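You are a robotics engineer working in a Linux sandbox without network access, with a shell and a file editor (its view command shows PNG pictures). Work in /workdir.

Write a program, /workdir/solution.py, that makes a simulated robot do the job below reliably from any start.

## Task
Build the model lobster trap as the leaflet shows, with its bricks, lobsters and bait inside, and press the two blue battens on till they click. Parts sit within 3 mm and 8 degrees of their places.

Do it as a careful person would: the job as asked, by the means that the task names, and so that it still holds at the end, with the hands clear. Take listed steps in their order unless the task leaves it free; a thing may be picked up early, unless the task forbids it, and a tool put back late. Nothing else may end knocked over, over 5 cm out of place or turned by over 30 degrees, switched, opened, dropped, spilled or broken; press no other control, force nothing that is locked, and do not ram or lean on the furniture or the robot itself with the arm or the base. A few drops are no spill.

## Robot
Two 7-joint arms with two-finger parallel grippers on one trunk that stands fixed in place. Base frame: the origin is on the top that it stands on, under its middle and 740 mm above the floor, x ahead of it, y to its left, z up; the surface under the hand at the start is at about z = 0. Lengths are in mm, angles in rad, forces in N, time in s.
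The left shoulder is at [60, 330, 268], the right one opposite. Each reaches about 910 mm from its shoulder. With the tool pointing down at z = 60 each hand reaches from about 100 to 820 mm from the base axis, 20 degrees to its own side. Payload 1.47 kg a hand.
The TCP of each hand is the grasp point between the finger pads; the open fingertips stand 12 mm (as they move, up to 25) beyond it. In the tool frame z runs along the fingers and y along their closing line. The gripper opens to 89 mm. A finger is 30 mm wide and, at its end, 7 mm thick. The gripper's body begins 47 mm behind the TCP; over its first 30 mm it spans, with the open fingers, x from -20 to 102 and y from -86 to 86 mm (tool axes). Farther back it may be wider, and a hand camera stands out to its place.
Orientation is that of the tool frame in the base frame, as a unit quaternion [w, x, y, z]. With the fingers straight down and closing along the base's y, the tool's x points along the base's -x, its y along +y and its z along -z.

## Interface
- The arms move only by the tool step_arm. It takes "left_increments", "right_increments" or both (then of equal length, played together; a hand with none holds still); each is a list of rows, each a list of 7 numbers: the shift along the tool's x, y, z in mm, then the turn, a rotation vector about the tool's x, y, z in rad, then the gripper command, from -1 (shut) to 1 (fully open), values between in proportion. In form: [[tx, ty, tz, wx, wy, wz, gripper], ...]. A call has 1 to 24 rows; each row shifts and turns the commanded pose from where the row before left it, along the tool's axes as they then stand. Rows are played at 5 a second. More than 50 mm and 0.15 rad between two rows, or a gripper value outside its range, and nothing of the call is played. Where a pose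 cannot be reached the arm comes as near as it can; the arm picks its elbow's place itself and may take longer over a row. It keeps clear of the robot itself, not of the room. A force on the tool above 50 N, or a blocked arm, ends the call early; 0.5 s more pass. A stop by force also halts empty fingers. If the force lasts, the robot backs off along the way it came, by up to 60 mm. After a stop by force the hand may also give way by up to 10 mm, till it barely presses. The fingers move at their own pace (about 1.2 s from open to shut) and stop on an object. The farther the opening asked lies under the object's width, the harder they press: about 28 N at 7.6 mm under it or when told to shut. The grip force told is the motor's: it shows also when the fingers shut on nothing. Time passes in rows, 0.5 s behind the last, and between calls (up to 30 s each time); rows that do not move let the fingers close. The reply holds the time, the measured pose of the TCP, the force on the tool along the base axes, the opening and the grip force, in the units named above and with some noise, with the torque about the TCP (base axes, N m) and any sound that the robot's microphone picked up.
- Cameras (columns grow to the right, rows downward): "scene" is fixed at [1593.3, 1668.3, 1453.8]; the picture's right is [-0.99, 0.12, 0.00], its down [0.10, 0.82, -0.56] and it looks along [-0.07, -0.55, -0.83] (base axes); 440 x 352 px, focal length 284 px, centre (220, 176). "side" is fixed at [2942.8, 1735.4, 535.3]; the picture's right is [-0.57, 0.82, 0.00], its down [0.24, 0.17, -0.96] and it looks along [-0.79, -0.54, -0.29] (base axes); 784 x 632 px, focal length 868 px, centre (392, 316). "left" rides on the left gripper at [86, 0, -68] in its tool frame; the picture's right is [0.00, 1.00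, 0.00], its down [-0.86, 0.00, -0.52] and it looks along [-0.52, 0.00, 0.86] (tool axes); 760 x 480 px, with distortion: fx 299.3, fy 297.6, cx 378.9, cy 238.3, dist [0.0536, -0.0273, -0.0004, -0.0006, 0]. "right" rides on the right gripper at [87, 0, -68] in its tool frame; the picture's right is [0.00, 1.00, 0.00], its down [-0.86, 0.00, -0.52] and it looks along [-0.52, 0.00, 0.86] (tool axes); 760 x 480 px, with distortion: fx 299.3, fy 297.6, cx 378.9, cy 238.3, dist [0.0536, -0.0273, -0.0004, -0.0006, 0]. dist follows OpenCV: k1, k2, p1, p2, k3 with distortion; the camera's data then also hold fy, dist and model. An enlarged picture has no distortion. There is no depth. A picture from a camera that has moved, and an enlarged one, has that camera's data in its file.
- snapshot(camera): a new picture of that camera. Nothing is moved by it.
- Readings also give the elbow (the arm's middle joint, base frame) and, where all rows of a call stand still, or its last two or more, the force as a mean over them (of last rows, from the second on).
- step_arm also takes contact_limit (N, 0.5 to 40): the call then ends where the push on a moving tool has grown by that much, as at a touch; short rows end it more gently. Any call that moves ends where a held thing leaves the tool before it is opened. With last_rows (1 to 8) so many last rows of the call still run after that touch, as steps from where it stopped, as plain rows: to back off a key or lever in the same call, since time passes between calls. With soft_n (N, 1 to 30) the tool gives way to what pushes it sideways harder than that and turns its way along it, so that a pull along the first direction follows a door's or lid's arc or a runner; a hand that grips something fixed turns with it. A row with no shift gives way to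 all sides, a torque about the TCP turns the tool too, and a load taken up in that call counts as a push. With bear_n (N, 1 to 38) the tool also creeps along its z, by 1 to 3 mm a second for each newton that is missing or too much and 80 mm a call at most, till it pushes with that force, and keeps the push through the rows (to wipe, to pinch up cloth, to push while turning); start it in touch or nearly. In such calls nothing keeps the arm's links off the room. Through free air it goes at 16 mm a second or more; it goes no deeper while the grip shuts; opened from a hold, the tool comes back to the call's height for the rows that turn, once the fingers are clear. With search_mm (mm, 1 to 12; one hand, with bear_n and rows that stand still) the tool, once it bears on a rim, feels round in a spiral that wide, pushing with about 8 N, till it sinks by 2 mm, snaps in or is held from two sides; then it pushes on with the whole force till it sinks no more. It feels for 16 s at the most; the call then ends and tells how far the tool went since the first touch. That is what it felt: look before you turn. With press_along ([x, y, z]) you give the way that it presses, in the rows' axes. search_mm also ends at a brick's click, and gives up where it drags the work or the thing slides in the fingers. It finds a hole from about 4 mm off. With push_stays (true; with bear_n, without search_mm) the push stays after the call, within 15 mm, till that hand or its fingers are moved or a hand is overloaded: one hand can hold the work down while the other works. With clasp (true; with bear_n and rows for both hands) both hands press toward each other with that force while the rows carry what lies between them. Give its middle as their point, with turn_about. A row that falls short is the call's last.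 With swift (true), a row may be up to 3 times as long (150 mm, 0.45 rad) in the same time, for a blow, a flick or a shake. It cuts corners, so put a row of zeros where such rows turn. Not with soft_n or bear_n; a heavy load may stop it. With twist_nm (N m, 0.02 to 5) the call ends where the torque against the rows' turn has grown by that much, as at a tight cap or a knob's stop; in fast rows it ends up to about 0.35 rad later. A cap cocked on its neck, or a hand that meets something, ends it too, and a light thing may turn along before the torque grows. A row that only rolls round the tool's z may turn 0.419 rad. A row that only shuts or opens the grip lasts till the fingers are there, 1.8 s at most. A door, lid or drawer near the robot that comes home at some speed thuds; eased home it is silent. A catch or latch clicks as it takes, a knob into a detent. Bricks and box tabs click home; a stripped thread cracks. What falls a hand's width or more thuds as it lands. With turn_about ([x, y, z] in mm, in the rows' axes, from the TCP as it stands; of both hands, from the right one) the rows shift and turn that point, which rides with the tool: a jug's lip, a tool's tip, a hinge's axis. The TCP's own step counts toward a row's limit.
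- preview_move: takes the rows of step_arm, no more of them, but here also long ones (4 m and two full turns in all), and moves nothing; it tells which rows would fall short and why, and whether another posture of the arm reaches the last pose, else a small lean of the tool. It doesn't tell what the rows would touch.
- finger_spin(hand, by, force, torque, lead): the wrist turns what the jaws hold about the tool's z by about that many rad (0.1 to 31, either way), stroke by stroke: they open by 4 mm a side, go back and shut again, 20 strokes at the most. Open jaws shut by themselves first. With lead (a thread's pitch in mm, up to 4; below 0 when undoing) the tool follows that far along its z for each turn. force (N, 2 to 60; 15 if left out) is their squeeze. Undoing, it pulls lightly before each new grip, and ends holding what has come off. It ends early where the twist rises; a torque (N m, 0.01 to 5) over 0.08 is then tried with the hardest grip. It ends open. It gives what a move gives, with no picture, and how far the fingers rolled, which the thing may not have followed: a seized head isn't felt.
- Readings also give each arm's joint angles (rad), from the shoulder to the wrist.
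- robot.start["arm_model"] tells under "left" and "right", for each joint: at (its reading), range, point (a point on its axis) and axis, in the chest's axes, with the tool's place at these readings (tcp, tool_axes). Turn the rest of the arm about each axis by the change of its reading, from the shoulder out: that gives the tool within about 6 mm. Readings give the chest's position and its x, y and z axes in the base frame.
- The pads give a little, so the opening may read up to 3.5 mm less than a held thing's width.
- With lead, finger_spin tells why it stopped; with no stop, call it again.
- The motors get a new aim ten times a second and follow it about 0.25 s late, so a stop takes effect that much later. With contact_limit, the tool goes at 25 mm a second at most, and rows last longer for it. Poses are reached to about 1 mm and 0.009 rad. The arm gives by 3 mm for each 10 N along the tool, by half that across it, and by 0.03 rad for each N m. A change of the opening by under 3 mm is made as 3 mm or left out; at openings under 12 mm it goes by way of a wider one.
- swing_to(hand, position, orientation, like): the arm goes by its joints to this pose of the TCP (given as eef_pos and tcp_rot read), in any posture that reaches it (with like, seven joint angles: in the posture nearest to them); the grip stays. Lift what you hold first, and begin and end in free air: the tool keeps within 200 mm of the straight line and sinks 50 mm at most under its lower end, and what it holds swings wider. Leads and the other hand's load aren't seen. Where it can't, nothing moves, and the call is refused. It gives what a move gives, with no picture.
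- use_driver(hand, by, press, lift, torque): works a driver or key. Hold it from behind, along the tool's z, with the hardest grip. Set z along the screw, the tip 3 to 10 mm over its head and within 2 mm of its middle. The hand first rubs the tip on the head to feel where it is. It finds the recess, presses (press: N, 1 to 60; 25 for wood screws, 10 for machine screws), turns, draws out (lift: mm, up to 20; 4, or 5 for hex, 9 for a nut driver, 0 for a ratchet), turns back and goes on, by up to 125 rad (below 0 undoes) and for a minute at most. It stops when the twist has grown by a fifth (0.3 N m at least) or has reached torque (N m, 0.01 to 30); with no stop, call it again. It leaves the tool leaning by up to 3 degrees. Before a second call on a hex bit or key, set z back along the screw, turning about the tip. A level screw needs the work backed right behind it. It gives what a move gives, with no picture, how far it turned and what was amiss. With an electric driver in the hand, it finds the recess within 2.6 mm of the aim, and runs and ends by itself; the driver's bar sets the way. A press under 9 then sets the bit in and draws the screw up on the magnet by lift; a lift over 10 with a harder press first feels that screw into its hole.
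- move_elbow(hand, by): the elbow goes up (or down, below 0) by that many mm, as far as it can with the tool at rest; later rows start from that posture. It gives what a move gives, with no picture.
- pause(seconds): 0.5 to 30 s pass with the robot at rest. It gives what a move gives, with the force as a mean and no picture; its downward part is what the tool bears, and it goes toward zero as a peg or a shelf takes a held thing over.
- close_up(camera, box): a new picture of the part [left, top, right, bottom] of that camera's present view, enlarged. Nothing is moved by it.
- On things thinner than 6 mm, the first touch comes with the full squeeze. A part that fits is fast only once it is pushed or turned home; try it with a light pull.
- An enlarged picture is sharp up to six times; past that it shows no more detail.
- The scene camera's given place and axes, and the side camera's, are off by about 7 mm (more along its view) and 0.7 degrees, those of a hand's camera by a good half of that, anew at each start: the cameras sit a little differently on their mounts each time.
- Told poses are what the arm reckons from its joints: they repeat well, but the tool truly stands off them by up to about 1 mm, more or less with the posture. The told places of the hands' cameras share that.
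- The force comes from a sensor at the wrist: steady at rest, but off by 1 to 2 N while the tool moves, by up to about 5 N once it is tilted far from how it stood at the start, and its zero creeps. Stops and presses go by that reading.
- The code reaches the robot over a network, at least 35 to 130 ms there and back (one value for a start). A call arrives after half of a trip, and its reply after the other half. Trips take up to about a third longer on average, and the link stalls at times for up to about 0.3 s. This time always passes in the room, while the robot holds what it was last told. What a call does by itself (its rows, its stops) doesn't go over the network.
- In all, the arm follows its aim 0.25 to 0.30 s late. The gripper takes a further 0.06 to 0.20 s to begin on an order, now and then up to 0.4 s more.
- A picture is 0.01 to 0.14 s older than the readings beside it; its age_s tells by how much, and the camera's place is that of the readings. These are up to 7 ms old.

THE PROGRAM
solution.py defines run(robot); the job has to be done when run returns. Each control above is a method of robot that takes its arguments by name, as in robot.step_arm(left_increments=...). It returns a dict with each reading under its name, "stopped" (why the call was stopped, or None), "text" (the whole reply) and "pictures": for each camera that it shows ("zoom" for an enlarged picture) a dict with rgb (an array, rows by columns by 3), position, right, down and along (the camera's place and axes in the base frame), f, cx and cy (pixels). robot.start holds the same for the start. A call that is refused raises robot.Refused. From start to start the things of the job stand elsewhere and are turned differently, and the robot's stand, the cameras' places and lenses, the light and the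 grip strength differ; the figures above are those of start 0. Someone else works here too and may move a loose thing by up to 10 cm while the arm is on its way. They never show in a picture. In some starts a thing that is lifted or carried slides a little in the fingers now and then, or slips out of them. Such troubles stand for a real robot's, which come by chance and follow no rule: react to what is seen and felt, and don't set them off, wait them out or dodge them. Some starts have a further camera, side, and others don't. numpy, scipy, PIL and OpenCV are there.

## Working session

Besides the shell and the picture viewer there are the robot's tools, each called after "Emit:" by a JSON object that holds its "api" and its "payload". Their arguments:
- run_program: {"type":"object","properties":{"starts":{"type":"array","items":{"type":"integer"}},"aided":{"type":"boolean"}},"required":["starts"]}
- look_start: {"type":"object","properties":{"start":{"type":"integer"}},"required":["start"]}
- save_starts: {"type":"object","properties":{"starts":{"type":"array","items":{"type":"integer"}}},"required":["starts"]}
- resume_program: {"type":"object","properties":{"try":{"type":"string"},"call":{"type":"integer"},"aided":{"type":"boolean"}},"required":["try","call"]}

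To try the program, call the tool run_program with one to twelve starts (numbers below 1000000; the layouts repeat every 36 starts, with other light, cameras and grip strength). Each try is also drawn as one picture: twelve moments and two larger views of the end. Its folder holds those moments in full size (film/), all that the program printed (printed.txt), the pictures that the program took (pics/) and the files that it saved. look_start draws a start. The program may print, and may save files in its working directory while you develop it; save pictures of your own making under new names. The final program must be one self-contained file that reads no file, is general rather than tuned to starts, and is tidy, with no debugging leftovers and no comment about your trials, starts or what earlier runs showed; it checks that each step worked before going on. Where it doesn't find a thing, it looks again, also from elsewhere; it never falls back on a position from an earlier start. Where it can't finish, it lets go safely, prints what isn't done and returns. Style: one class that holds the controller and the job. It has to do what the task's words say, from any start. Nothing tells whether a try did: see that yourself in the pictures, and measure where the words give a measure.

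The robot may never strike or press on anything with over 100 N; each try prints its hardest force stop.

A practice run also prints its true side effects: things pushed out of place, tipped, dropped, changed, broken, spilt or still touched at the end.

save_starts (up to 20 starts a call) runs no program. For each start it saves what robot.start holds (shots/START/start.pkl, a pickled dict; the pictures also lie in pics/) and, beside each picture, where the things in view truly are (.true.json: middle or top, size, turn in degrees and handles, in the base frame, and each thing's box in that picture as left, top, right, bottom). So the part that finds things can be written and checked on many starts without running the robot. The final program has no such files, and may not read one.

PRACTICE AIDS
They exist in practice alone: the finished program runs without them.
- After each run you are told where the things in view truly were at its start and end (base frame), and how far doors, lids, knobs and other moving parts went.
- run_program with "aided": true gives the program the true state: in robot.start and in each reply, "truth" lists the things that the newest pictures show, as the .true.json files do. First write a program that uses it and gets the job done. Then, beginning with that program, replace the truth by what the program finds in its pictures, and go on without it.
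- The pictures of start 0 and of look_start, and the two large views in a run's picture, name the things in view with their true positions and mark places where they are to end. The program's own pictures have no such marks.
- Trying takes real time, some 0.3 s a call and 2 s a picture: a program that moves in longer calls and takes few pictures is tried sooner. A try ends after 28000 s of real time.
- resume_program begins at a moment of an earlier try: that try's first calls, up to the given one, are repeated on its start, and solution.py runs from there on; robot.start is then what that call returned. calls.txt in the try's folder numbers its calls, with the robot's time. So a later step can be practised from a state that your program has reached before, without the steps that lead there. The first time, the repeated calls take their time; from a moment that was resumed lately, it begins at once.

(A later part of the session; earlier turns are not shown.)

```bash
cd /workdir && sed -n 300,535p src/f_job.py
```

```text
    def hover(self, hand, low, standoff=0):
        """Goes to a pose clear above the things, from which the hand can come down to a low one."""
        tool = self.lifted(hand, backed(low, standoff))
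        lack = 15 - headroom(self.surroundings()[0], apply(tool, self.outline(hand)))
        self.travel(hand, shifted(tool, Z * max(lack, 0)), low=low)

    @contextmanager
    def trying(self, tool):
        """Shuns a tool pose from now on if what is done there fails."""
        try:
            yield
        except Setback:
            self.shunned.append(tool)
            raise

    def park(self, hand, make_way=True, far=False):
        """Takes a hand out of the way; far, the whole arm leans aside and leaves room round its shoulder."""
        place = np.multiply((-20, 790, 490) if far else (380, 520, 380), (1, HANDS[hand], 1))
        options = np.array([pose(place, DOWN, yaw) for yaw in np.arange(12) * np.pi / 6])
        joints, room = postures(self.arm[hand], options)
        target = options[np.argmin(np.abs(joints[:, 6] - self.joints(hand)[6]) + 100 * (room < 0.3))]
        if far:
            self.rise(hand, SWING_LEVEL)
            self.swing(hand, target)
        else:
            self.travel(hand, target, make_way)

    # ------------------------------------------------------------ looking

    def look(self, hand, points=None):
        """A view from a hand's camera, enlarged to hold the points."""
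        lens = self.lens[hand]
        size = np.array(lens["rgb"].shape[1::-1])
        low, high = np.zeros(2), size
        if points is not None:
            local = apply(invert(self.tool(hand) @ CAMERA), points)
            pixels = np.clip(local[:, :2] / np.maximum(local[:, 2:], 1) * lens["f"] + (lens["cx"], lens["cy"]), 0, size)
            half = size / 2 * np.clip(((np.ptp(pixels, axis=0) + 30) / size).max(), 0.2, 1)
            centre = np.clip((pixels.min(0) + pixels.max(0)) / 2, half, size - half)
            low, high = centre - half, centre + half
        box_ = [int(round(value)) for value in (*low, *high)]
        picture = self.call("close_up", camera=hand, box=box_)["pictures"]["zoom"]
        blockers = [(hand_shape(self.gap(each)), self.tool(each), 1.5) for each in HANDS]
        view = view_of(picture, blockers + [(CAMERA_SHAPE, self.tool(other(hand)), 3)])
        view.hand, view.pose, view.cast = hand, twisted(view.told, self.mount[hand]), self.cast[hand]
        return view

    def viewpoints(self, hand, point, distances, elevations, others):
        """The poses from which a hand's camera can look at a point, with the arm's joint angles and leeway there."""
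        tools = np.array([looking(point, distance, heading, np.radians(elevation), 0.1) for distance in distances
                          for elevation in elevations for heading in np.arange(18) * np.pi / 9])
        joints, room = postures(self.arm[hand], tools)
        clear, apart, off = self.margins(hand, tools, joints, self.surroundings(), others)
        good = (room > 0.25) & (clear > 25) & (apart > 35) & (off > 15)
        return tools[good], joints[good], room[good]

    def inspect(self, point, radius, count=3, hands=None):
        """Views of a spot from several sides, taken by the hand that gets round it best."""
        others = self.balls(self.load.hand, self.joints(self.load.hand)[None])[0] if self.load else np.zeros((1, 4))
        for farther, elevation in ((1, 62), (1.3, 50), (1.6, 72)):
            options = {hand: self.viewpoints(hand, point, [farther * max(280, 1.8 * radius)], [elevation], others)
                       for hand in hands or HANDS if not self.carries(hand)}
            hand = max(options, key=lambda each: len(options[each][0]) + np.tanh(HANDS[each] * point[1] / 200) * 4)
            tools, joints, _ = options[hand]
            if len(tools) > 2:
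                break
        order = np.argsort(joints[:, 6] * (1 if self.joints(hand)[6] < 0 else -1))
        self.opening[hand], views = OPEN, []
        for k in sorted({int((n + 0.5) * len(order) / count) for n in range(count)}) if len(order) else ():
            with suppress(NoWay):
                self.travel(hand, tools[order[k]])
                views.append(self.look(hand, point + circle(radius, 12)))
        return views

    def overview(self):
        """Views of the whole table from high above."""
        views = []
        for hand in HANDS:
            self.opening[hand] = OPEN
            self.rise(hand, 360)
        tours = {hand: [looking(np.array([500, side * 270, 0]), 520, np.radians(-side * heading), np.radians(70), 0.1)
                        for heading in (35, 120, 210, 300)] for hand, side in HANDS.items()}
        for hand in sorted(HANDS, key=lambda each: -HANDS[each] * self.aim[each][1, 3]):
            self.swing(hand, tours[hand][0])
        for hand in HANDS:
            for tool in tours[hand]:
                self.travel(hand, tool)
                views.append(self.look(hand))
            self.cast[hand][:] = colour_cast(views[-len(tours[hand]):])
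            self.park(hand)
        return views

    def calibrate(self, views):
        """Learns from views of the floor how the two cameras sit on their mounts."""
        form, where, sights = self.assembly, self.floor.pose, []
        for view in views:
            others = self.screens(where[:3, 3], *self.built())
            fit = fit_pose(form, where, [view], others, doubt(where, 6, 0.5, 0.012, 0.002))
            fit = fit_pose(form, fit.pose, [view], others, doubt(where, 1.5, 2, 0.004, 0.006))
            if fit.count > 200 and fit.share > 0.4:
                fit.pose = view.told @ invert(view.pose) @ fit.pose
                sights.append((view.hand, view.told, fit))
        if len({hand for hand, _, _ in sights}) < 2:
            raise Setback("the cameras don't both show the trap's floor")
        self.mount, where = mount_errors(sights, where)
        self.move_floor(where)
        for view in views:
            view.pose = twisted(view.told, self.mount[view.hand])

    def inset(self, point):
        """How far a point lies inside the table's outline."""
        return cv2.pointPolygonTest(np.float32(self.table), (float(point[0]), float(point[1])), True)

    def in_trap(self, point, margin=0):
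        return (np.abs(apply(invert(self.floor.pose), point)) < np.abs(self.assembly.corners).max(0) + margin)[:2].all()

    def area_round(self, point, radius):
        """The part of the table round a point."""
        disc = np.float32((point + circle(radius, 12))[:, :2])
        size, outline = cv2.intersectConvexConvex(disc, np.float32(self.table))
        return outline.reshape(-1, 2) if size > radius ** 2 / 2 else disc

    def find_floor(self, views, area, least=0.3):
        """Looks for the trap in an area and tells whether it is there."""
        fits = locate(kind("floor", self.assembly, usual=[pose()]), 1, views, area, [])
        if not fits or fits[0].share < least:
            return False
        self.floor = self.floor or self.note(KINDS["floor"], fits[0].pose)
        self.move_floor(fits[0].pose)
        return True

    def missing(self, name):
        return STOCK[name] - sum(thing.sort.name == name for thing in self.things)

    def gather(self, scenes, names, least=SEEN, fallen=False):
        """Looks in scenes (views, area) for the things of these names that aren't known yet. Gives the doubtful finds."""
        added, finds = True, []
        while added:
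            others, added, finds = [(form, where, 0) for form, where in self.bodies()], False, []
            for sort in map(KINDS.get, names):
                for views, area in [scene for scene in scenes if scene[0] and self.missing(sort.name)]:
                    fits = [fit for fit in locate(sort, self.missing(sort.name), views, area, others)
                            if not self.in_trap(apply(fit.pose, sort.shape.middle))]
                    if fallen and sort.seats and not (fits and grade(fits[0]) > SURE + 0.1):
                        fits += locate_fallen(sort, views, area, others)
                    finds += [(sort, fit) for fit in fits if self.inset(apply(fit.pose, sort.shape.middle)) > 10]
            # an end frame has nearly all the edges of the net frame, so it gets the first claim on a place
            finds.sort(key=lambda find: 0.08 * (find[0].name == "net frame") - grade(find[1]))
            for sort, fit in finds:
                if self.missing(sort.name) and grade(fit) > (SURE if added else least) and \
                        not overlap(sort.shape, fit.pose, self.bodies()):
                    added = bool(self.note(sort, fit.pose, fallen))
        return [Record(sort=sort, pose=fit.pose) for sort, fit in finds if sort.seats and grade(fit) > 0.55]

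    def survey(self):
        """Finds the trap's floor, the trays, the leaflet and the parts."""
        self.forget(self.loose())
        wide = self.overview()
        self.table = table_outline(wide, REACH)
        if not self.find_floor(wide, self.table):
            raise Setback("the trap's floor isn't to be seen")
        self.calibrate(wide)
        self.gather([(wide, self.table)], FIXTURES)
        self.calibrate(wide + [view for hand in HANDS for view in self.inspect(middle_of(self.floor), 160, 2, [hand])])
        self.bare_table = plan_view(wide, REACH, 0, ("table",))[..., 2] > 0.1
        scenes = [(self.inspect(middle_of(tray), 230), self.area_round(middle_of(tray), 340)) for tray in self.loose("tray")]
        self.forget(self.loose("tray"))
        self.gather(scenes, PARTS)
        self.gather(scenes, ("tray",))
        self.gather([(wide, self.table)], ("tray",))

    def review(self, point, radius=200, count=3, least=SURE):
        """Looks afresh at all that stands round a point, and more closely at a doubtful find."""
        point = np.r_[point[:2], 20]
        views = self.inspect(point, radius, count)
        if not views:
            return
        scenes = [(views, self.area_round(point, radius + 60))]
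        if np.linalg.norm((middle_of(self.floor) - point)[:2]) < radius + 50:
            fit = self.fit_trap(views, 3, self.floor.pose)
            if fit.share > 0.5 or not self.find_floor(views, self.area_round(point, radius + 150), max(fit.share + 0.1, 0.4)):
                self.move_floor(fit.pose if fit.share > 0.35 else self.floor.pose)
            self.audit(views)
        near = [thing for thing in self.loose() if np.linalg.norm((middle_of(thing) - point)[:2]) < radius
                and not (self.load and thing is self.load.thing)]
        gone = [thing for thing in near if not (self.refind(thing, views) if thing.stray else self.refit(thing, views, 2))]
        self.forget(gone)
        self.gather(scenes, FIXTURES)
        for thing in gone:
            if thing.sort.name in FIXTURES and self.missing(thing.sort.name):
                self.things.append(thing)
        doubtful = self.gather(scenes, PARTS, least, True)
        if doubtful and least == SURE:
            self.review(middle_of(doubtful[0]), doubtful[0].sort.shape.radius + 55, 4, (SEEN + SURE) / 2)

    def fit_seated(self, thing, start, views):
        form = thing.sort.shape
        return fit_pose(form, start, views, self.screens(middle_of(thing), thing),
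                        doubt(start, 2, 2.5, 2 / form.radius, 3 / form.radius, form.middle))

    def audit(self, views):
        for thing in self.fitted():
            self.fit_seated(thing, thing.pose, views)

    def refit(self, thing, views, shift):
        """Corrects a standing thing's place from views, and tells whether they show it there."""
        fit = fit_pose(thing.sort.shape, thing.pose, views, self.screens(middle_of(thing), thing),
                       standing_doubt(thing.sort, thing.pose, shift, False))
        if grade(fit) > SEEN:
            thing.pose = fit.pose
        return grade(fit) > SEEN

    def refind(self, thing, views):
        """The same for a thing that may have shifted or tipped in any way."""
        form, others = thing.sort.shape, self.screens(middle_of(thing), thing)
        fit = settle(thing.sort, fit_pose(form, thing.pose, views, others, free_doubt(form, thing.pose, 3)), views, others)
        thing.pose = fit.pose
        return grade(fit) > SURE

    def search(self, name):
        """Looks all over the table, from near the last trouble outward, till no part of a name is missing."""
        spots = [np.array([x, y, 0.0]) for x in (270, 560) for y in (-460, -150, 150, 460) if self.inset((x, y)) > -100]
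        for count in (3, 4):
            for spot in sorted(spots, key=lambda each: np.linalg.norm(each - self.focus)):
                if self.missing(name):
                    self.review(spot, count=count)
        if self.missing(name):
            raise DeadEnd(f"a {name} isn't to be found")

    # ------------------------------------------------------------ choosing how to move a part

    def stance(self, thing, where, among=None):
        grounds = grounds_at(self.bodies(thing), apply(where, thing.sort.shape.middle))
        return stance(thing.sort, where, grounds, self.tall(), self.arm, self.shunned, among)

    def table_room(self, thing):
```

```bash
cd /workdir && sed -n 535,765p src/f_job.py
```

```text
    def table_room(self, thing):
        """For each cell of the table, how far it is from the table's edge and from anything but one thing."""
        rows, columns = self.bare_table.shape
        heights = relief(self.bodies(thing) + [(TRUNK, pose())], REACH.min(0) + 760, 760, CELL, 0).heights[:columns, :rows]
        return cv2.distanceTransform(np.uint8(self.bare_table.T & (heights == 0)), cv2.DIST_L2, 5) * CELL

    def free_spots(self, thing, axes, room, hands):
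        """For each hand, the two best poses in its reach in which a part that is turned so would lie on the bare table.
        Each comes with the room round it."""
        form, spots = thing.sort.shape, []
        points, half = (thinned(form.edges[:, :3], 120) - form.middle) @ axes.T, int(form.radius / CELL) + 1
        footprint = np.zeros((2 * half + 1,) * 2, np.uint8)
        footprint[tuple(np.rint(points[:, :2] / CELL).astype(int).T + half)] = 1
        room = cv2.erode(room, footprint, borderValue=0).ravel()[self.bare_table.T.ravel()]
        places, height = REACH.min(0) + CELL * np.argwhere(self.bare_table.T), -((form.corners - form.middle) @ axes[2]).min()
        for hand in hands:
            merits = np.minimum(room, 70) - 500 * (room < 10)
            merits -= 0.2 * np.abs(np.linalg.norm(places - self.arm[hand].points[0, :2], axis=1) - 430)
            for _ in range(2):
                best = np.argmax(merits)
                spots.append((placed(thing.sort, axes, np.r_[places[best], height]), room[best]))
                merits[np.linalg.norm(places - places[best], axis=1) < 100] = -np.inf
        return spots

    def layings(self, thing, take, turns, drop):
        """Transfers that let a part go a little above the bare table in one of some turns; in batches, the best spots first."""
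        room, hands = self.table_room(thing), sorted(HANDS, key=lambda each: -HANDS[each] * middle_of(thing)[1])
        for spots in zip(*(self.free_spots(thing, axes, room, hands) for axes in turns)):
            stances = [self.stance(thing, shifted(where, Z * drop), take) for where, around in spots if around >= 10]
            yield [plan for each in stances for plan in islice(transfers(thing.sort, take, each, HANDS), 1)]

    def handover(self, thing, take, give):
        """Transfers that bring a part to its goal by way of the other hand, if need be there and back; or None."""
        for passes in (1, 2) if thing.sort.shape.radius > 60 else ():
            chains = []
            for (hand, side), yaw in product(HANDS.items(), (0, -0.5, 0.5)):
                axes = turn(Z * yaw) @ turn(X * side * np.pi / 4)
                turns = [axes @ turn(Y * np.pi), axes][-passes:]
                stances = [take, *(self.stance(thing, placed(thing.sort, each, MEETING)) for each in turns), give]
                chains += relays(thing.sort, stances, hand if passes == 1 else other(hand))
            if chains:
                return min(chains, key=cost_of)
        return None

    def detour(self, thing, take, give):
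        """A transfer that lays a part on a free spot, turned so that it can be brought to its goal from there, and
        the cost of the whole way; or None. Failing that, one that lets it tip over there."""
        sort, spins = thing.sort, [turn(Z * k * np.pi / 4) for k in range(8)]
        for drop in (0, 8):
            for firsts in self.layings(thing, take, [spin @ rest[:3, :3] for spin in spins for rest in sort.rests], drop):
                options = [(first, first.cost + 1.5 * second.cost) for first in firsts for second in islice(
                    transfers(sort, self.stance(thing, shifted(first.goal, -Z * drop), give), give, HANDS), 1)]
                if options:
                    return min(options, key=lambda option: option[1])
        for tilt in (0.6, 1.25):
            leans = [turn(axis * tilt) @ sort.rests[0][:3, :3] for axis in (X, -X, Y, -Y)[:2 if sort.shape.radius > 60 else 4]]
            for firsts in self.layings(thing, take, [spin @ lean for spin in spins for lean in leans], 9):
                if firsts:
                    return min(firsts, key=lambda first: first.cost), 100
        return None

    def choose(self, sort, goal):
        """The next part of a sort, its transfers, and whether they end at the goal; or None. Stray parts go first."""
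        for stray in (True, False):
            things, options = [thing for thing in self.loose(sort.name) if thing.stray == stray], []
            gives = [self.stance(thing, goal) for thing in things]
            for thing, give in zip(things, gives):
                options += [(plan.cost, thing, [plan], True)
                            for plan in islice(transfers(sort, self.stance(thing, thing.pose, give), give, HANDS), 1)]
            for thing, give in zip(things, gives):
                if all(option[0] > AWKWARD for option in options) and any(give.costs.values()):
                    take = self.stance(thing, thing.pose)
                    if plans := self.handover(thing, take, give):
                        options.append((cost_of(plans) + REGRIP, thing, plans, True))
                    elif laying := self.detour(thing, take, give):
                        options.append((laying[1] + REGRIP, thing, laying[:1], False))
            if options:
                return min(options, key=lambda option: option[0])[1:]
        return None

    def shoving(self, thing):
        """A hand, a tool pose and a level shift from it that push a part to where it can be gripped; or None."""
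        middle, bodies, points = middle_of(thing), self.bodies(thing), apply(thing.pose, thing.sort.skin)
        grounds, under = grounds_at(bodies, middle, 220), relief(bodies, middle, 330, 2, -2)
        x, y = np.linalg.svd((points - middle)[:, :2], full_matrices=False)[2][0]
        for length in (40, 80, 130, 190):
            options = []
            for shift in circle(length, 16) @ turn(Z * np.arctan2(y, x)).T:
                if headroom(under, points + np.linspace(0, shift, 20)[:, None]).min() < -3 or \
                        self.inset(middle + shift) < 70 or not len(tools := pushes(points, shift, grounds)):
                    continue
                if any(self.stance(thing, shifted(thing.pose, shift * (1 - 20 / length))).costs.values()):
                    options += [(cost + 3 * tool[2, 2], hand, tool, shift) for hand in HANDS
                                for cost, tool in zip(reach_costs(self.arm[hand], tools, self.tall()), tools) if cost < AWKWARD]
            if options:
                return min(options, key=lambda option: option[0])[1:]
        return None

    def blocker(self, thing, where):
        """The uppermost part that lies over a thing in a pose, or None."""
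        height = apply(where, thing.sort.shape.middle)[2]
        found = [each for each in self.movable() if each is not thing and covers(each, thing.sort, where)
                 and (each.seat is None or corners_of(each)[:, 2].min() > height)]
        return max(found, key=lambda each: middle_of(each)[2], default=None)

    def neighbour(self, thing, where):
        """The nearest part that towers beside a thing in a pose and can be lifted, or None."""
        point = apply(where, thing.sort.shape.middle)
        gaps = [(np.linalg.norm((apply(each.pose, each.sort.skin) - point)[:, :2], axis=1).min(), each) for each in self.movable()
                if each is not thing and corners_of(each)[:, 2].max() > point[2] + 30 and not self.blocker(each, each.pose)]
        return min(gaps + [(90, None)], key=lambda entry: entry[0])[1]

    # ------------------------------------------------------------ taking a part

    def standoff(self, thing, plan):
        """How far the hand has to be backed from a hold for its fingers to be clear of the part."""
        way = (backed(plan.tool, 1) - plan.tool)[:3, 3]
        fingers = apply(thing.pose @ plan.flip @ plan.hold, hand_points(plan.opening, plan.opening)[0])
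        return max((corners_of(thing) @ way).max() + 10 - (fingers @ way).min(), 15)

    def seize(self, thing, plan, check):
        """Goes down onto the planned hold, with a last check of the part's place on the way, and shuts the fingers."""
        hand, above = plan.hand, self.standoff(thing, plan)

        def approach(distance, step=5.0):
            return self.feel_to(hand, backed(thing.pose @ plan.flip @ plan.hold, distance), step)

        if not approach(above):
            raise Setback(f"something is in the way to the {thing.sort.name}")
        check()
        if not (approach(above - 6) and approach(0, 3.5)):
            raise Setback(f"the fingers don't get round the {thing.sort.name}")
        self.set_fingers(hand, 0)
        gap = self.readings[hand + "_finger_gap"]
        if not max(plan.width - 5, 2) < gap < plan.width + 2.5:
            self.set_fingers(hand, plan.opening)
            raise Setback(f"the fingers didn't get hold of the {thing.sort.name}")
        thing.stray = True
        self.load = Record(hand=hand, thing=thing, pose=invert(plan.hold), gap=gap, width=plan.width, seat=None, goal=None,
                           tries=0, origin=self.tool(hand) @ invert(plan.hold))

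    def way_out(self, thing, plan):
        """The least level shift after which a part can be lifted without catching on the fitted ones."""
        middle, shifts = middle_of(thing), np.vstack([circle(radius, 12) for radius in (0, 4, 8, 13, 20, 30)])
        ground = relief([(each.sort.shape, each.pose) for each in self.fitted()], middle, 170, 1.5, 3)
        caught = (headroom(ground, apply(thing.pose, thing.sort.skin)[:, None, None] + shifts[:, None]) < -19).mean(0)
        free, _ = hand_room(grounds_at(self.bodies(thing), middle), plan.width, plan.tool[:3, :3], plan.tool[:3, 3] + shifts)
        return shifts[np.argmin(caught + np.linalg.norm(shifts, axis=1) / np.where(free, 3000, 1))]

    def pick(self, thing, plan, watched):
        """Takes a part up. If its goal is to be watched, the other hand goes there first."""
        hand, planned, self.focus = plan.hand, thing.pose, middle_of(thing)
        close = any(self.in_trap(point, 15) for point in apply(thing.pose, thinned(thing.sort.skin, 100)))
        aside, self.jostled = self.way_out(thing, plan) * close, self.jostled or close

        def check(shift=1.5):
            if not self.refit(thing, [self.look(hand, corners_of(thing, 25))], shift) or \
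                    pose_gap(thing.sort, thing.pose, planned) > 8:
                raise Setback(f"the {thing.sort.name} isn't where it was")

        with self.trying(plan.tool):
            self.opening[hand] = plan.opening
            self.hover(hand, plan.tool, self.standoff(thing, plan))
            if watched:
                with suppress(NoWay):
                    self.watch(other(hand), thing.sort, plan.goal, plan.hold)
            check(3)
            self.seize(thing, plan, check)
        if aside.any():
            self.feel_to(hand, shifted(self.tool(hand), aside + Z * 3), 2.5, 4)
        self.rise(hand)

    def hand_over(self, first, second):
        """Passes the carried part to the other hand."""
        load, thing, form = self.load, self.load.thing, self.load.thing.sort.shape

        def check():
            sigma = doubt(thing.pose, 1.5, 1.5, 0.01, 0.01, form.middle)
            fit = fit_pose(form, thing.pose, [self.look(second.hand, corners_of(thing, 25))], [], sigma)
            thing.pose = fit.pose if grade(fit) > SEEN else thing.pose

        with self.trying(second.tool):
            self.travel(first.hand, first.goal @ invert(load.pose))
            self.opening[second.hand] = second.opening
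            self.travel(second.hand, backed(second.tool, 120), low=second.tool)
            thing.pose = self.tool(first.hand) @ load.pose
            if not self.fit_load([self.look(each, corners_of(thing, 25)) for each in HANDS]):
                raise Setback(f"the {thing.sort.name} isn't to be seen in the hand")
            thing.pose, second.flip = self.tool(first.hand) @ load.pose, invert(first.goal) @ second.tool @ invert(second.hold)
            self.seize(thing, second, check)
        self.load.origin = self.free_spots(thing, second.goal[:3, :3], self.table_room(thing), [second.hand])[0][0]
        self.set_fingers(first.hand, slack_opening(first.width))
        self.retreat(first.hand)

    def lay_down(self, thing, plan):
        """Takes a part up, lays it on the table as planned, and looks how it has come to lie."""
        self.pick(thing, plan, False)
        self.set_down(plan.goal)
        self.review(self.focus, thing.sort.shape.radius + 90)

    def clear_away(self, thing):
        """Lays a part that is in the way on the table."""
        aloft = self.stance(thing, shifted(self.floor.pose @ thing.sort.seats[0], Z * CRUISE))
        laying = self.detour(thing, self.stance(thing, thing.pose), aloft)
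        if not laying:
            raise Setback(f"a {thing.sort.name} is in the way and can't be taken off")
        self.set_seat(thing, None)
        self.lay_down(thing, laying[0])

    def shove(self, hand, tool, shift):
        """Pushes a part along with the shut fingertips."""
        self.jostled = True
        self.set_fingers(hand, 0)
        self.hover(hand, tool)
        if self.feel_to(hand, shifted(tool, Z * 20)) and self.feel_to(hand, tool, 2.5, 4):
            self.feel_to(hand, shifted(tool, shift), force=4)
            self.feel_to(hand, shifted(self.tool(hand), -8 * unit(shift)))
        self.rise(hand)
        self.review(self.focus + shift / 2)

    def fetch(self, sort, seat):
        """Gets a part of a sort into a hand, held so that it can go into the seat; or makes a move that leads to that."""
        goal = self.floor.pose @ seat
        thing, plans, final = self.choose(sort, goal) or (self.loose(sort.name)[0], None, False)
        blocker, self.focus = self.blocker(thing, goal), middle_of(thing)
        if blocker:
            self.clear_away(blocker)
        elif final:
            self.pick(thing, plans[0], len(plans) == 1)
            for first, second in pairwise(plans):
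                self.hand_over(first, second)
```

```bash
cd /workdir && cat src/b_parts.py src/e_plan.py
```

```text
# ---------------------------------------------------------------- the kit (each part's origin lies where it is seated)

SIDES = (-1, 1)
PEGS = (-54, -18, 18, 54)
TRAY_TOP = 18


def floor_shape():
    solids = [box((-129, 129), span(35.5 * n, 31), (0, 5)) for n in range(-2, 3)]
    solids += [box(span(x, 24), (-y, y), (5, 20)) for x, y in ((-115, 90), (0, 72), (115, 90))]
    for x, y, outer, inner, top in ((-57.4, 53, (67.3, 35.6), (57.6, 25.4), 11), (56, 36, (39.8, 22), (27, 9.3), 15)):
        for middle in (-y, y):
            for s in SIDES:
                solids += [box(span(x, outer[0]), (middle + s * inner[1] / 2, middle + s * outer[1] / 2), (5, top)),
                           box((x + s * inner[0] / 2, x + s * outer[0] / 2), span(middle, outer[1]), (5, top))]
    holes = [(x, s * y) for s in SIDES for x, y in ((-115, 80), (-115, 58), (0, 58), (115, 58), (115, 80))]
    return shape(solids + [lathe(-57.5, 0, [(2, 5), (2, 44), (1, 46)], 8)], [ring(x, y, 20, 3.8) for x, y in holes])


def posts(apart, thickness, height):
    return [part for x in (-apart, apart) for part in (box(span(x, 14), span(0, thickness), (0, height)),
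                                                       lathe(x, 0, [(2.2, -12), (3.5, -9.5), (3.5, 0)], 12))]


def frame_shape(rails, pegs, rings):
    return shape(posts(58, 16, 68) + [box((-68, 68), (-8, 8), (68, 82))] + [box((-51, 51), (-2, 2), z) for z in rails]
                 + [lathe(x, 0, [(2.5, 82), (2.5, 96), (1.5, 98)], 12) for x in pegs], rings)


def bevelled(length, width, height, bevel=0.28):
    """A block whose outline is a little smaller than its faces, since its edges are rounded."""
    return box(span(0, length - 2 * bevel), span(0, width - 2 * bevel), (bevel, height - bevel))


def strip_shape(length, width, height, holes, radius, colours):
    rings = [ring(x, 0, z, radius, facing, 0.7) for x in holes for z, facing in ((height, 1), (0, -1))]
    return shape([bevelled(length, width, height)], rings, colours)


def lobster_shape():
    solids = [blob((3.1, 0, 7.8), (17, 10.6, 6.9)), blob((-16.3, 0, 6.1), (6.3, 9.4, 6.4)),
              blob((-22.3, 0, 5.3), (6.3, 8.8, 5.5)), blob((-28.3, 0, 4.5), (6.3, 8.2, 4.7)),
              blob((-35.3, 0, 2.4), (5.6, 11.2, 2.6)), box((-12, 12), (-3.9, 3.9), (-9, 2))]
    for s in SIDES:
        solids += [blob((17, s * 11.4, 3.8), (8, 2.6, 2.8), s * 0.75), blob((30.4, s * 15.8, 4.8), (11, 6, 4.6), s * -0.22)]
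    return shape(solids, colours=("lobster", "brick"))


def buoy_shape():
    profiles = ([(2, -10), (3, -8), (3, 0)], [(7, 0), (7, 12.3)], [(3, 69.5), (3, 80)],
                [(11.8, 12.3), (15, 18), (15, 42), (12.3, 54.5), (4.5, 69.5)])
    return shape([lathe(0, 0, profile) for profile in profiles], colours=("buoy", "paper", "wood"))


def leaflet_shape():
    sheet = solid([(x - back, y, z) for x, z in ((0, 0), (-152, 270)) for y in (-210, 210) for back in (0, 3)], 6)
    backing = solid([(x - back, y, z) for x, z in ((-3, 3), (-143, 252)) for y in (-200, 200) for back in (0, 16)])
    backing.edges = backing.edges[:0]  # it has no edges to show; it tells a drawing of a part from the part itself
    return shape([sheet, backing, box((-193, 0), (-210, 210), (0, 2), 6)], colours=("paper",))


def half_turns(form, axes):
    """The moves that map a shape onto itself: none, and half turns about axes through its middle."""
    return [pose()] + [pose(form.middle) @ pose(axes=turn(axis * np.pi)) @ pose(-form.middle) for axis in axes]


def lying(form, turns, supports=(0, TRAY_TOP)):
    """The poses of a shape that is turned so and lies on the table or a tray."""
    return [pose(Z * (z - (form.corners @ turn(vector)[2]).min()), turn(vector)) for vector in turns for z in supports]


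def grip(axis, width, face, slides, target=None):
    """A way to pinch a part: the closing axis, the width there, the box that the pinched faces span, the shifts of
    the fingers that may be tried, and the point that they are best centred on."""
    ticks = [np.linspace(low, high, int((high - low) / 1.5) + 1) for low, high in face]
    points = np.stack(np.meshgrid(*ticks), -1).reshape(-1, 3)
    return Record(axis=axis, width=width, points=points, slides=slides, target=points.mean(0) if target is None else target)


def kind(name, form, seats=(), flips=(), usual=(), rests=(), grips=(), entry=0.0, round_=False, net=None):
    """A sort of thing: its seats in the trap, the axes of its like turns, how it usually lies, the turns in which it
    can be laid on the table, its grips, and the height over its seat at which it starts to engage. A net is a solid
    that stops the fingers but hides nothing."""
    skin = np.vstack([thinned(form.edges[:, :3], 900)] + ([surface([net], 4)] if net else []))
    return Record(name=name, shape=form, seats=list(seats), flips=half_turns(form, flips), usual=list(usual),
                  rests=lying(form, rests, [0]), grips=grips, entry=entry, round=round_, skin=skin)


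def make_kinds():
    level, side, end = Z * 0, X * np.pi / 2, Y * np.pi / 2
    slotted, across, middle = [pose(Z * TRAY_TOP)], np.pi / 2, (0, 0)
    near, far = (0, -5, 5, -10, 10), (0, -8, 8, -16, 16, -28, 28, -42, 42)
    tray = shape([box((-164.5, 164.5), (-134.5, 134.5), (0, TRAY_TOP), 5)], colours=("tray",))
    tray.inner = thinned(tray.edges[:, :3], 60) * (0.95, 0.94, 0) + Z * (TRAY_TOP - 2)
    bead = shape([lathe(0, 0, [(8, 0), (12, 4), (12, 20), (6, 28)], 24)],
                 [ring(0, 0, 28, 2.7, 1, 0.7), ring(0, 0, 0, 2.7, -1, 0.7)], ("bead", "brick"))
    brick = shape([bevelled(56, 24, 18)], colours=("brick", "lobster"))
    panel = shape(posts(115, 11, 80) + [box((-108, 108), (-2.5, 2.5), (z, z + 16)) for z in (4, 34, 64)])
    end_frame, net_frame = frame_shape([(6, 22), (37, 53)], PEGS, []), frame_shape([(0, 4)], [], [ring(0, 0, 82, 3.3)])
    lath = strip_shape(256, 18, 8, (-115, 115), 3.05, WOOD)
    batten = strip_shape(136, 16, 10, PEGS, 2.8, ("batten",))
    lobster, buoy = lobster_shape(), buoy_shape()
    bars = [grip(Y, 16, ((-64, 64), middle, (68, 82)), far)]
    bars += [grip(Y, 16, (span(x, 14), middle, (0, 40)), near) for x in (-58, 58)]

    def edgewise(low, high, length=50, thickness=4):
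        return grip(Z, high - low, ((-length, length), span(0, thickness), ((low + high) / 2,) * 2), far)

    return {sort.name: sort for sort in (
        kind("floor", floor_shape(), usual=[pose()]),
        kind("leaflet", leaflet_shape(), usual=[pose()]),
        kind("tray", tray, flips=[Z], usual=[pose()]),
        kind("bead", bead, [pose((-57.5, 0, 5))], [], lying(bead, [level]), [level, end],
             [grip(Y, 24, ((-3, 3), middle, (4, 20)), near)], 41, True),
        kind("lobster", lobster, [pose((56, s * 36, 15)) for s in SIDES], [], slotted, [level],
             [grip(Y, 21, ((-18, 6), middle, (3, 12)), (0, -2, 2), np.array([-8, 0, 7.5]))], 9),
        kind("brick", brick, [pose((-57.4, s * 53, 5)) for s in SIDES], [X, Y, Z], lying(brick, [level, side]), [level],
             [grip(Y, 24, ((-28, 28), middle, (0, 18)), far[:7]), grip(X, 56, (middle, (-12, 12), (0, 18)), near),
              grip(Z, 18, ((-28, 28), (-12, 12), (9, 9)), far[:7])], 6),
        kind("side panel", panel, [pose((0, s * 80, 20)) for s in SIDES], [Z], slotted, [side],
             [grip(Y, 5, ((-64, 64), middle, (z, z + 16)), far) for z in (64, 4)]
             + [edgewise(z, z + 16, 64, 5) for z in (4, 34, 64)], 12),
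        kind("end frame", end_frame, [pose((s * 115, 0, 20), yaw=across) for s in SIDES], [Z], slotted, [side],
             bars + [edgewise(6, 22), edgewise(37, 53)], 12),
        kind("net frame", net_frame, [pose((0, 0, 20), yaw=across)], [Z], slotted, [side],
             bars + [edgewise(68, 82, 50, 16), edgewise(0, 82, 50, 16)], 12, net=box((-51, 51), (-3, 3), (4, 68))),
        kind("lath", lath, [pose((0, y, 102)) for y in PEGS], [X, Y, Z], [pose(Z * 26)], [level],
             [grip(Y, 18, ((-64, 64), middle, (0, 8)), far), edgewise(0, 8, 64, 18)], 16),
        kind("buoy", buoy, [pose((0, 0, 102))], [], slotted + lying(buoy, [end]), [end],
             [grip(Y, 30, ((-3, 3), middle, (18, 42)), near)], 10, True),
        kind("batten", batten, [pose((s * 115, 0, 112), yaw=across) for s in SIDES], [X, Y, Z], lying(batten, [level]), [level],
             [grip(Y, 16, ((-64, 64), middle, (0, 10)), far), edgewise(0, 10, 64, 16)], 7))}


KINDS = make_kinds()
# a batten looks the same from both faces, but clicks only with one of them up
SIDED_BATTEN = Record(**{**vars(KINDS["batten"]), "flips": half_turns(KINDS["batten"].shape, [Z])})
PARTS = ("bead", "lobster", "brick", "side panel", "end frame", "net frame", "lath", "buoy", "batten")  # the leaflet's order


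# ---------------------------------------------------------------- choosing how to hold a part

STEEPEST = np.radians(54)


def other(hand):
    return "left" if hand == "right" else "right"


def slack_opening(width):
    """The least opening that lets a part go."""
    return max(width + 5, 13)


@lru_cache(maxsize=None)
def holds_of(name):
    """The ways to hold a kind of part, in groups of one orientation: tool axes, TCP places and costs (part's frame),
    a few samples of the holds, and the sample that stands for each hold."""
    groups = []
    for way in KINDS[name].grips:
        tip, start = tip_depth(way.width), Y if way.axis[2] else Z
        base = way.width / 100 + max(0, abs(way.target[0]) - 20) / 30
        for angle in np.arange(24) * np.pi / 12:
            for sign in SIDES:
                along = turn(way.axis * angle) @ start
                axes = np.c_[np.cross(sign * way.axis, along), sign * way.axis, along]
                x, _, z = ((way.points - way.target) @ axes).T
                slide, depth = (a.ravel() for a in np.meshgrid(way.slides, np.arange(-4, 20.0)))
                under = (np.abs(x - slide[:, None]) < 15) & (z < depth[:, None] - 0.4) & (z > depth[:, None] - 40)
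                cover = under.sum(1) / min(len(x), 150)
                good = (cover > 0.3) & (depth < z[np.abs(x) < 20].max() + 4.5)
                cost = 1.2 * (1 - np.minimum(under.sum(1) / under[good].sum(1).max(initial=1), 1)) + np.abs(slide) / 30
                places = way.target + np.c_[slide, 0 * slide, depth - tip] @ axes.T
                if good.any():
                    _, samples, sample_of = np.unique(np.rint(slide[good] / 27), return_index=True, return_inverse=True)
                    groups.append(Record(width=way.width, axes=axes, places=places[good], samples=samples, sample_of=sample_of,
                                         costs=(base + cost - 0.004 * depth)[good]))
    return groups


def like_poses(sort, where):
    """The poses in which a part would look the same."""
    if not sort.round:
        return [where @ flip for flip in sort.flips]
    count = 12 if abs(where[2, 2]) > 0.9 else 2
    return [where @ pose(yaw=np.arctan2(where[2, 1], where[2, 0]) + 2 * np.pi * k / count) for k in range(count)]


def lowest(points, cell):
    """Of the points over each cell of the ground, the lowest."""
    points = points[np.argsort(points[:, 2])]
    return points[np.unique(np.floor(points[:, :2] / cell) @ (1, 1000), return_index=True)[1]]


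def grounds_at(bodies, point, half=120):
    """Height maps round a point for fingers in a tight spot, for fingers with room, and for the rest of the hand."""
    return [relief(bodies, point, *sizes) for sizes in ((half, 1, 1.2), (half, 1, 4.5), (half + 180, 3, 7))]


def hand_room(grounds, width, axes, places):
    """For a hand at these places: whether it is free, and whether there is room to open wider."""
    fingers, rest = (lowest(points @ axes.T, cell) + places[:, None]
                     for points, cell in zip(hand_points(width, width and slack_opening(width)), (2.0, 6.0)))
    free = (headroom(grounds[0], fingers) > 1.4) & (headroom(grounds[2], rest) > 7)
    return free, headroom(grounds[1], fingers) > 1.4


def reach_costs(arm, tools, tall):
    """The cost of having an arm at these tool poses and a little above them.
    Its links must keep off the tall balls, and its hand off the columns under the shoulders."""
    raised = tools.copy()
    raised[:, 2, 3] = np.maximum(tools[:, 2, 3] + 60, 200)
    joints, room, gap = clear_postures(arm, np.concatenate([tools, raised]), tall)
    room, gap = (each.reshape(2, -1).min(0) for each in (room, gap))
    aside = ball_gap(moved_balls(tools, HAND_BALLS), COLUMN_BALLS)
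    across = np.maximum(0, -tools[:, 1, 3] * np.sign(arm.points[0, 1])) / 300
    costs = across + 0.6 * np.abs(joints[:len(tools), 2]) + 2 * np.maximum(0, 0.5 - room)
    costs += np.maximum(0, 1 - gap / 20) + np.maximum(0, 3 - gap / 3) + np.maximum(0, 2.5 - aside / 16)
    return np.where((room > 0.12) & (gap > -2) & (aside > 0), costs, np.inf)


def stance(sort, place, grounds, tall, arms, shunned, among=None):
    """One end of a transfer, where a part has a pose. It holds, for each hand and group of holds, each hold's cost
    at the best of the like poses and which pose that is. Shunned are tool poses that have failed."""
    poses, tried, tools = like_poses(sort, place), [], []
    for g, group in enumerate(holds_of(sort.name)):
        for w, where in enumerate(poses) if among is None or any(g in costs for costs in among.costs.values()) else ():
            axes = where[:3, :3] @ group.axes
            tilt = np.arccos(np.clip(-axes[2, 2], -1, 1))
            if tilt < STEEPEST:
                places = apply(where, group.places)
                free, roomy = hand_room(grounds, group.width, axes, places)
                if free.any():
                    costs = np.where(free, np.where(roomy, 0, 0.3) + 1.2 * tilt, np.inf)
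                    costs += sum(np.linalg.norm(places - tool[:3, 3], axis=1) < 7
                                 for tool in shunned if (axes * tool[:3, :3]).sum() > 2.95)
                    tried.append((g, w, costs, len(tools) + group.sample_of))
                    tools += [pose(each, axes) for each in places[group.samples]]
    result = {hand: {} for hand in arms}
    for hand, arm in arms.items() if tried else ():
        reach = reach_costs(arm, np.array(tools), tall)
        for g, w, costs, index in tried:
            best, which = result[hand].get(g, (np.inf, 0))
            result[hand][g] = np.minimum(best, costs + reach[index]), np.where(costs + reach[index] < best, w, which)
    return Record(where=place, poses=poses, grounds=grounds, costs=result)


@lru_cache(maxsize=None)
def widest_opening(name, g, k):
    """How wide the fingers may open at a hold for the part's own sake; 0 if the hand would run into the part."""
    group = holds_of(name)[g]
    points = apply(invert(pose(group.places[k], group.axes)), KINDS[name].skin)
    least, wide = slack_opening(group.width), min(group.width + 10, OPEN)
    if depth_in(finger_solids(group.width, least), points).max() > 0.5 or \
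            depth_in(body_solids(group.width) + CAMERA_SOLIDS, points).max() > -4:
        return 0
    return max(wide, least) if depth_in(finger_solids(wide, wide), points).max() < -2.5 else least


def transfers(sort, take, give, hands):
    """Ways to bring a part from one stance to another in one grip, the best first."""
    groups, ranked = holds_of(sort.name), []
    for hand in hands:
        for g in take.costs[hand].keys() & give.costs[hand].keys():
            costs = groups[g].costs + take.costs[hand][g][0] + give.costs[hand][g][0]
            ranked += [(costs[k], hand, g, k) for k in np.flatnonzero(np.isfinite(costs))]
    for cost, hand, g, k in sorted(ranked):
        if widest_opening(sort.name, g, k):
            group, start = groups[g], take.poses[take.costs[hand][g][1][k]]
            hold = pose(group.places[k], group.axes)
            tool = start @ hold
            roomy = hand_room(take.grounds, group.width, tool[:3, :3], tool[None, :3, 3])[1][0]
            yield Record(cost=cost, hand=hand, hold=hold, width=group.width, flip=invert(take.where) @ start,
                         tool=tool, goal=give.poses[give.costs[hand][g][1][k]],
                         opening=widest_opening(sort.name, g, k) if roomy else slack_opening(group.width))


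def hands_apart(first, second):
    """Whether the hand that ends one transfer in the air is clear of the hand that begins the next one."""
    step, opened = invert(first.goal @ first.hold) @ second.tool, slack_opening(first.width)
    points = np.vstack([thinned(part, 250) for part in hand_points(second.width, second.opening)])
    solids = finger_solids(first.width, opened) + body_solids(opened) + CAMERA_SOLIDS
    return step[2, 2] < 0.4 and depth_in(solids, apply(step, points)).max() < -10


def cost_of(plans):
    return sum(plan.cost for plan in plans)


def relays(sort, stances, hand):
    """Chains of transfers from stance to stance, by a hand and the other one in turn, the best first."""
    chains = [[]]
    for take, give in pairwise(stances):
        plans = islice(transfers(sort, take, give, [hand]), 0, 200 if chains else 0, 4)
        fitting = (islice((chain + [plan] for chain in chains if not chain or hands_apart(chain[-1], plan)), 1)
                   for plan in plans)
        chains, hand = sorted((chain for found in fitting for chain in found), key=cost_of), other(hand)
    return chains


def covers(thing, sort, where):
    """Whether a thing stands in the way of a part that is lowered to a pose or lifted from it."""
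    ground = relief([(thing.sort.shape, thing.pose)], apply(where, sort.shape.middle), sort.shape.radius + 5, 2, -2)
    return headroom(ground, apply(where, sort.skin)) < -4


def pushes(points, shift, grounds):
    """Tool poses from which the shut fingertips can push a part, given by its points, along a level shift."""
    way, tools = unit(shift), []
    inline = points[np.abs((points - points.mean(0)) @ np.cross(Z, way)) < 8]
    rear = inline[inline @ way < (inline @ way).min() + 4].mean(0)
    for yaw, tilt in product(np.arange(4) * np.pi / 2, (0, -0.3, 0.3, -0.55, 0.55, -0.8, 0.8)):
        axes = turn(Z * (yaw + np.arctan2(way[1], way[0]))) @ turn(X * (np.pi + tilt))
        fingers = hand_points(0, 0)[0] @ axes.T
        tip = fingers[fingers[:, 2] < fingers[:, 2].min() + 1].mean(0)
        lead = ((fingers - tip)[fingers[:, 2] - tip[2] < np.ptp(points[:, 2])] @ way).max()
        place = rear - tip - way * (lead + 5) - Z * 2
        if hand_room(grounds, 0, axes, np.linspace(place, place + shift, 16))[0].all():
            tools.append(pose(place, axes))
    return np.array(tools)


def backed(tool, distance):
    """A tool pose, moved upward along the faces of the fingers."""
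    across = tool[:3, 1]
    return shifted(tool, distance * unit(Z - across * across[2]))


def placed(sort, axes, point):
    """The pose of a part that is turned so and has its middle at a point."""
    return pose(point - axes @ sort.shape.middle, axes)
```

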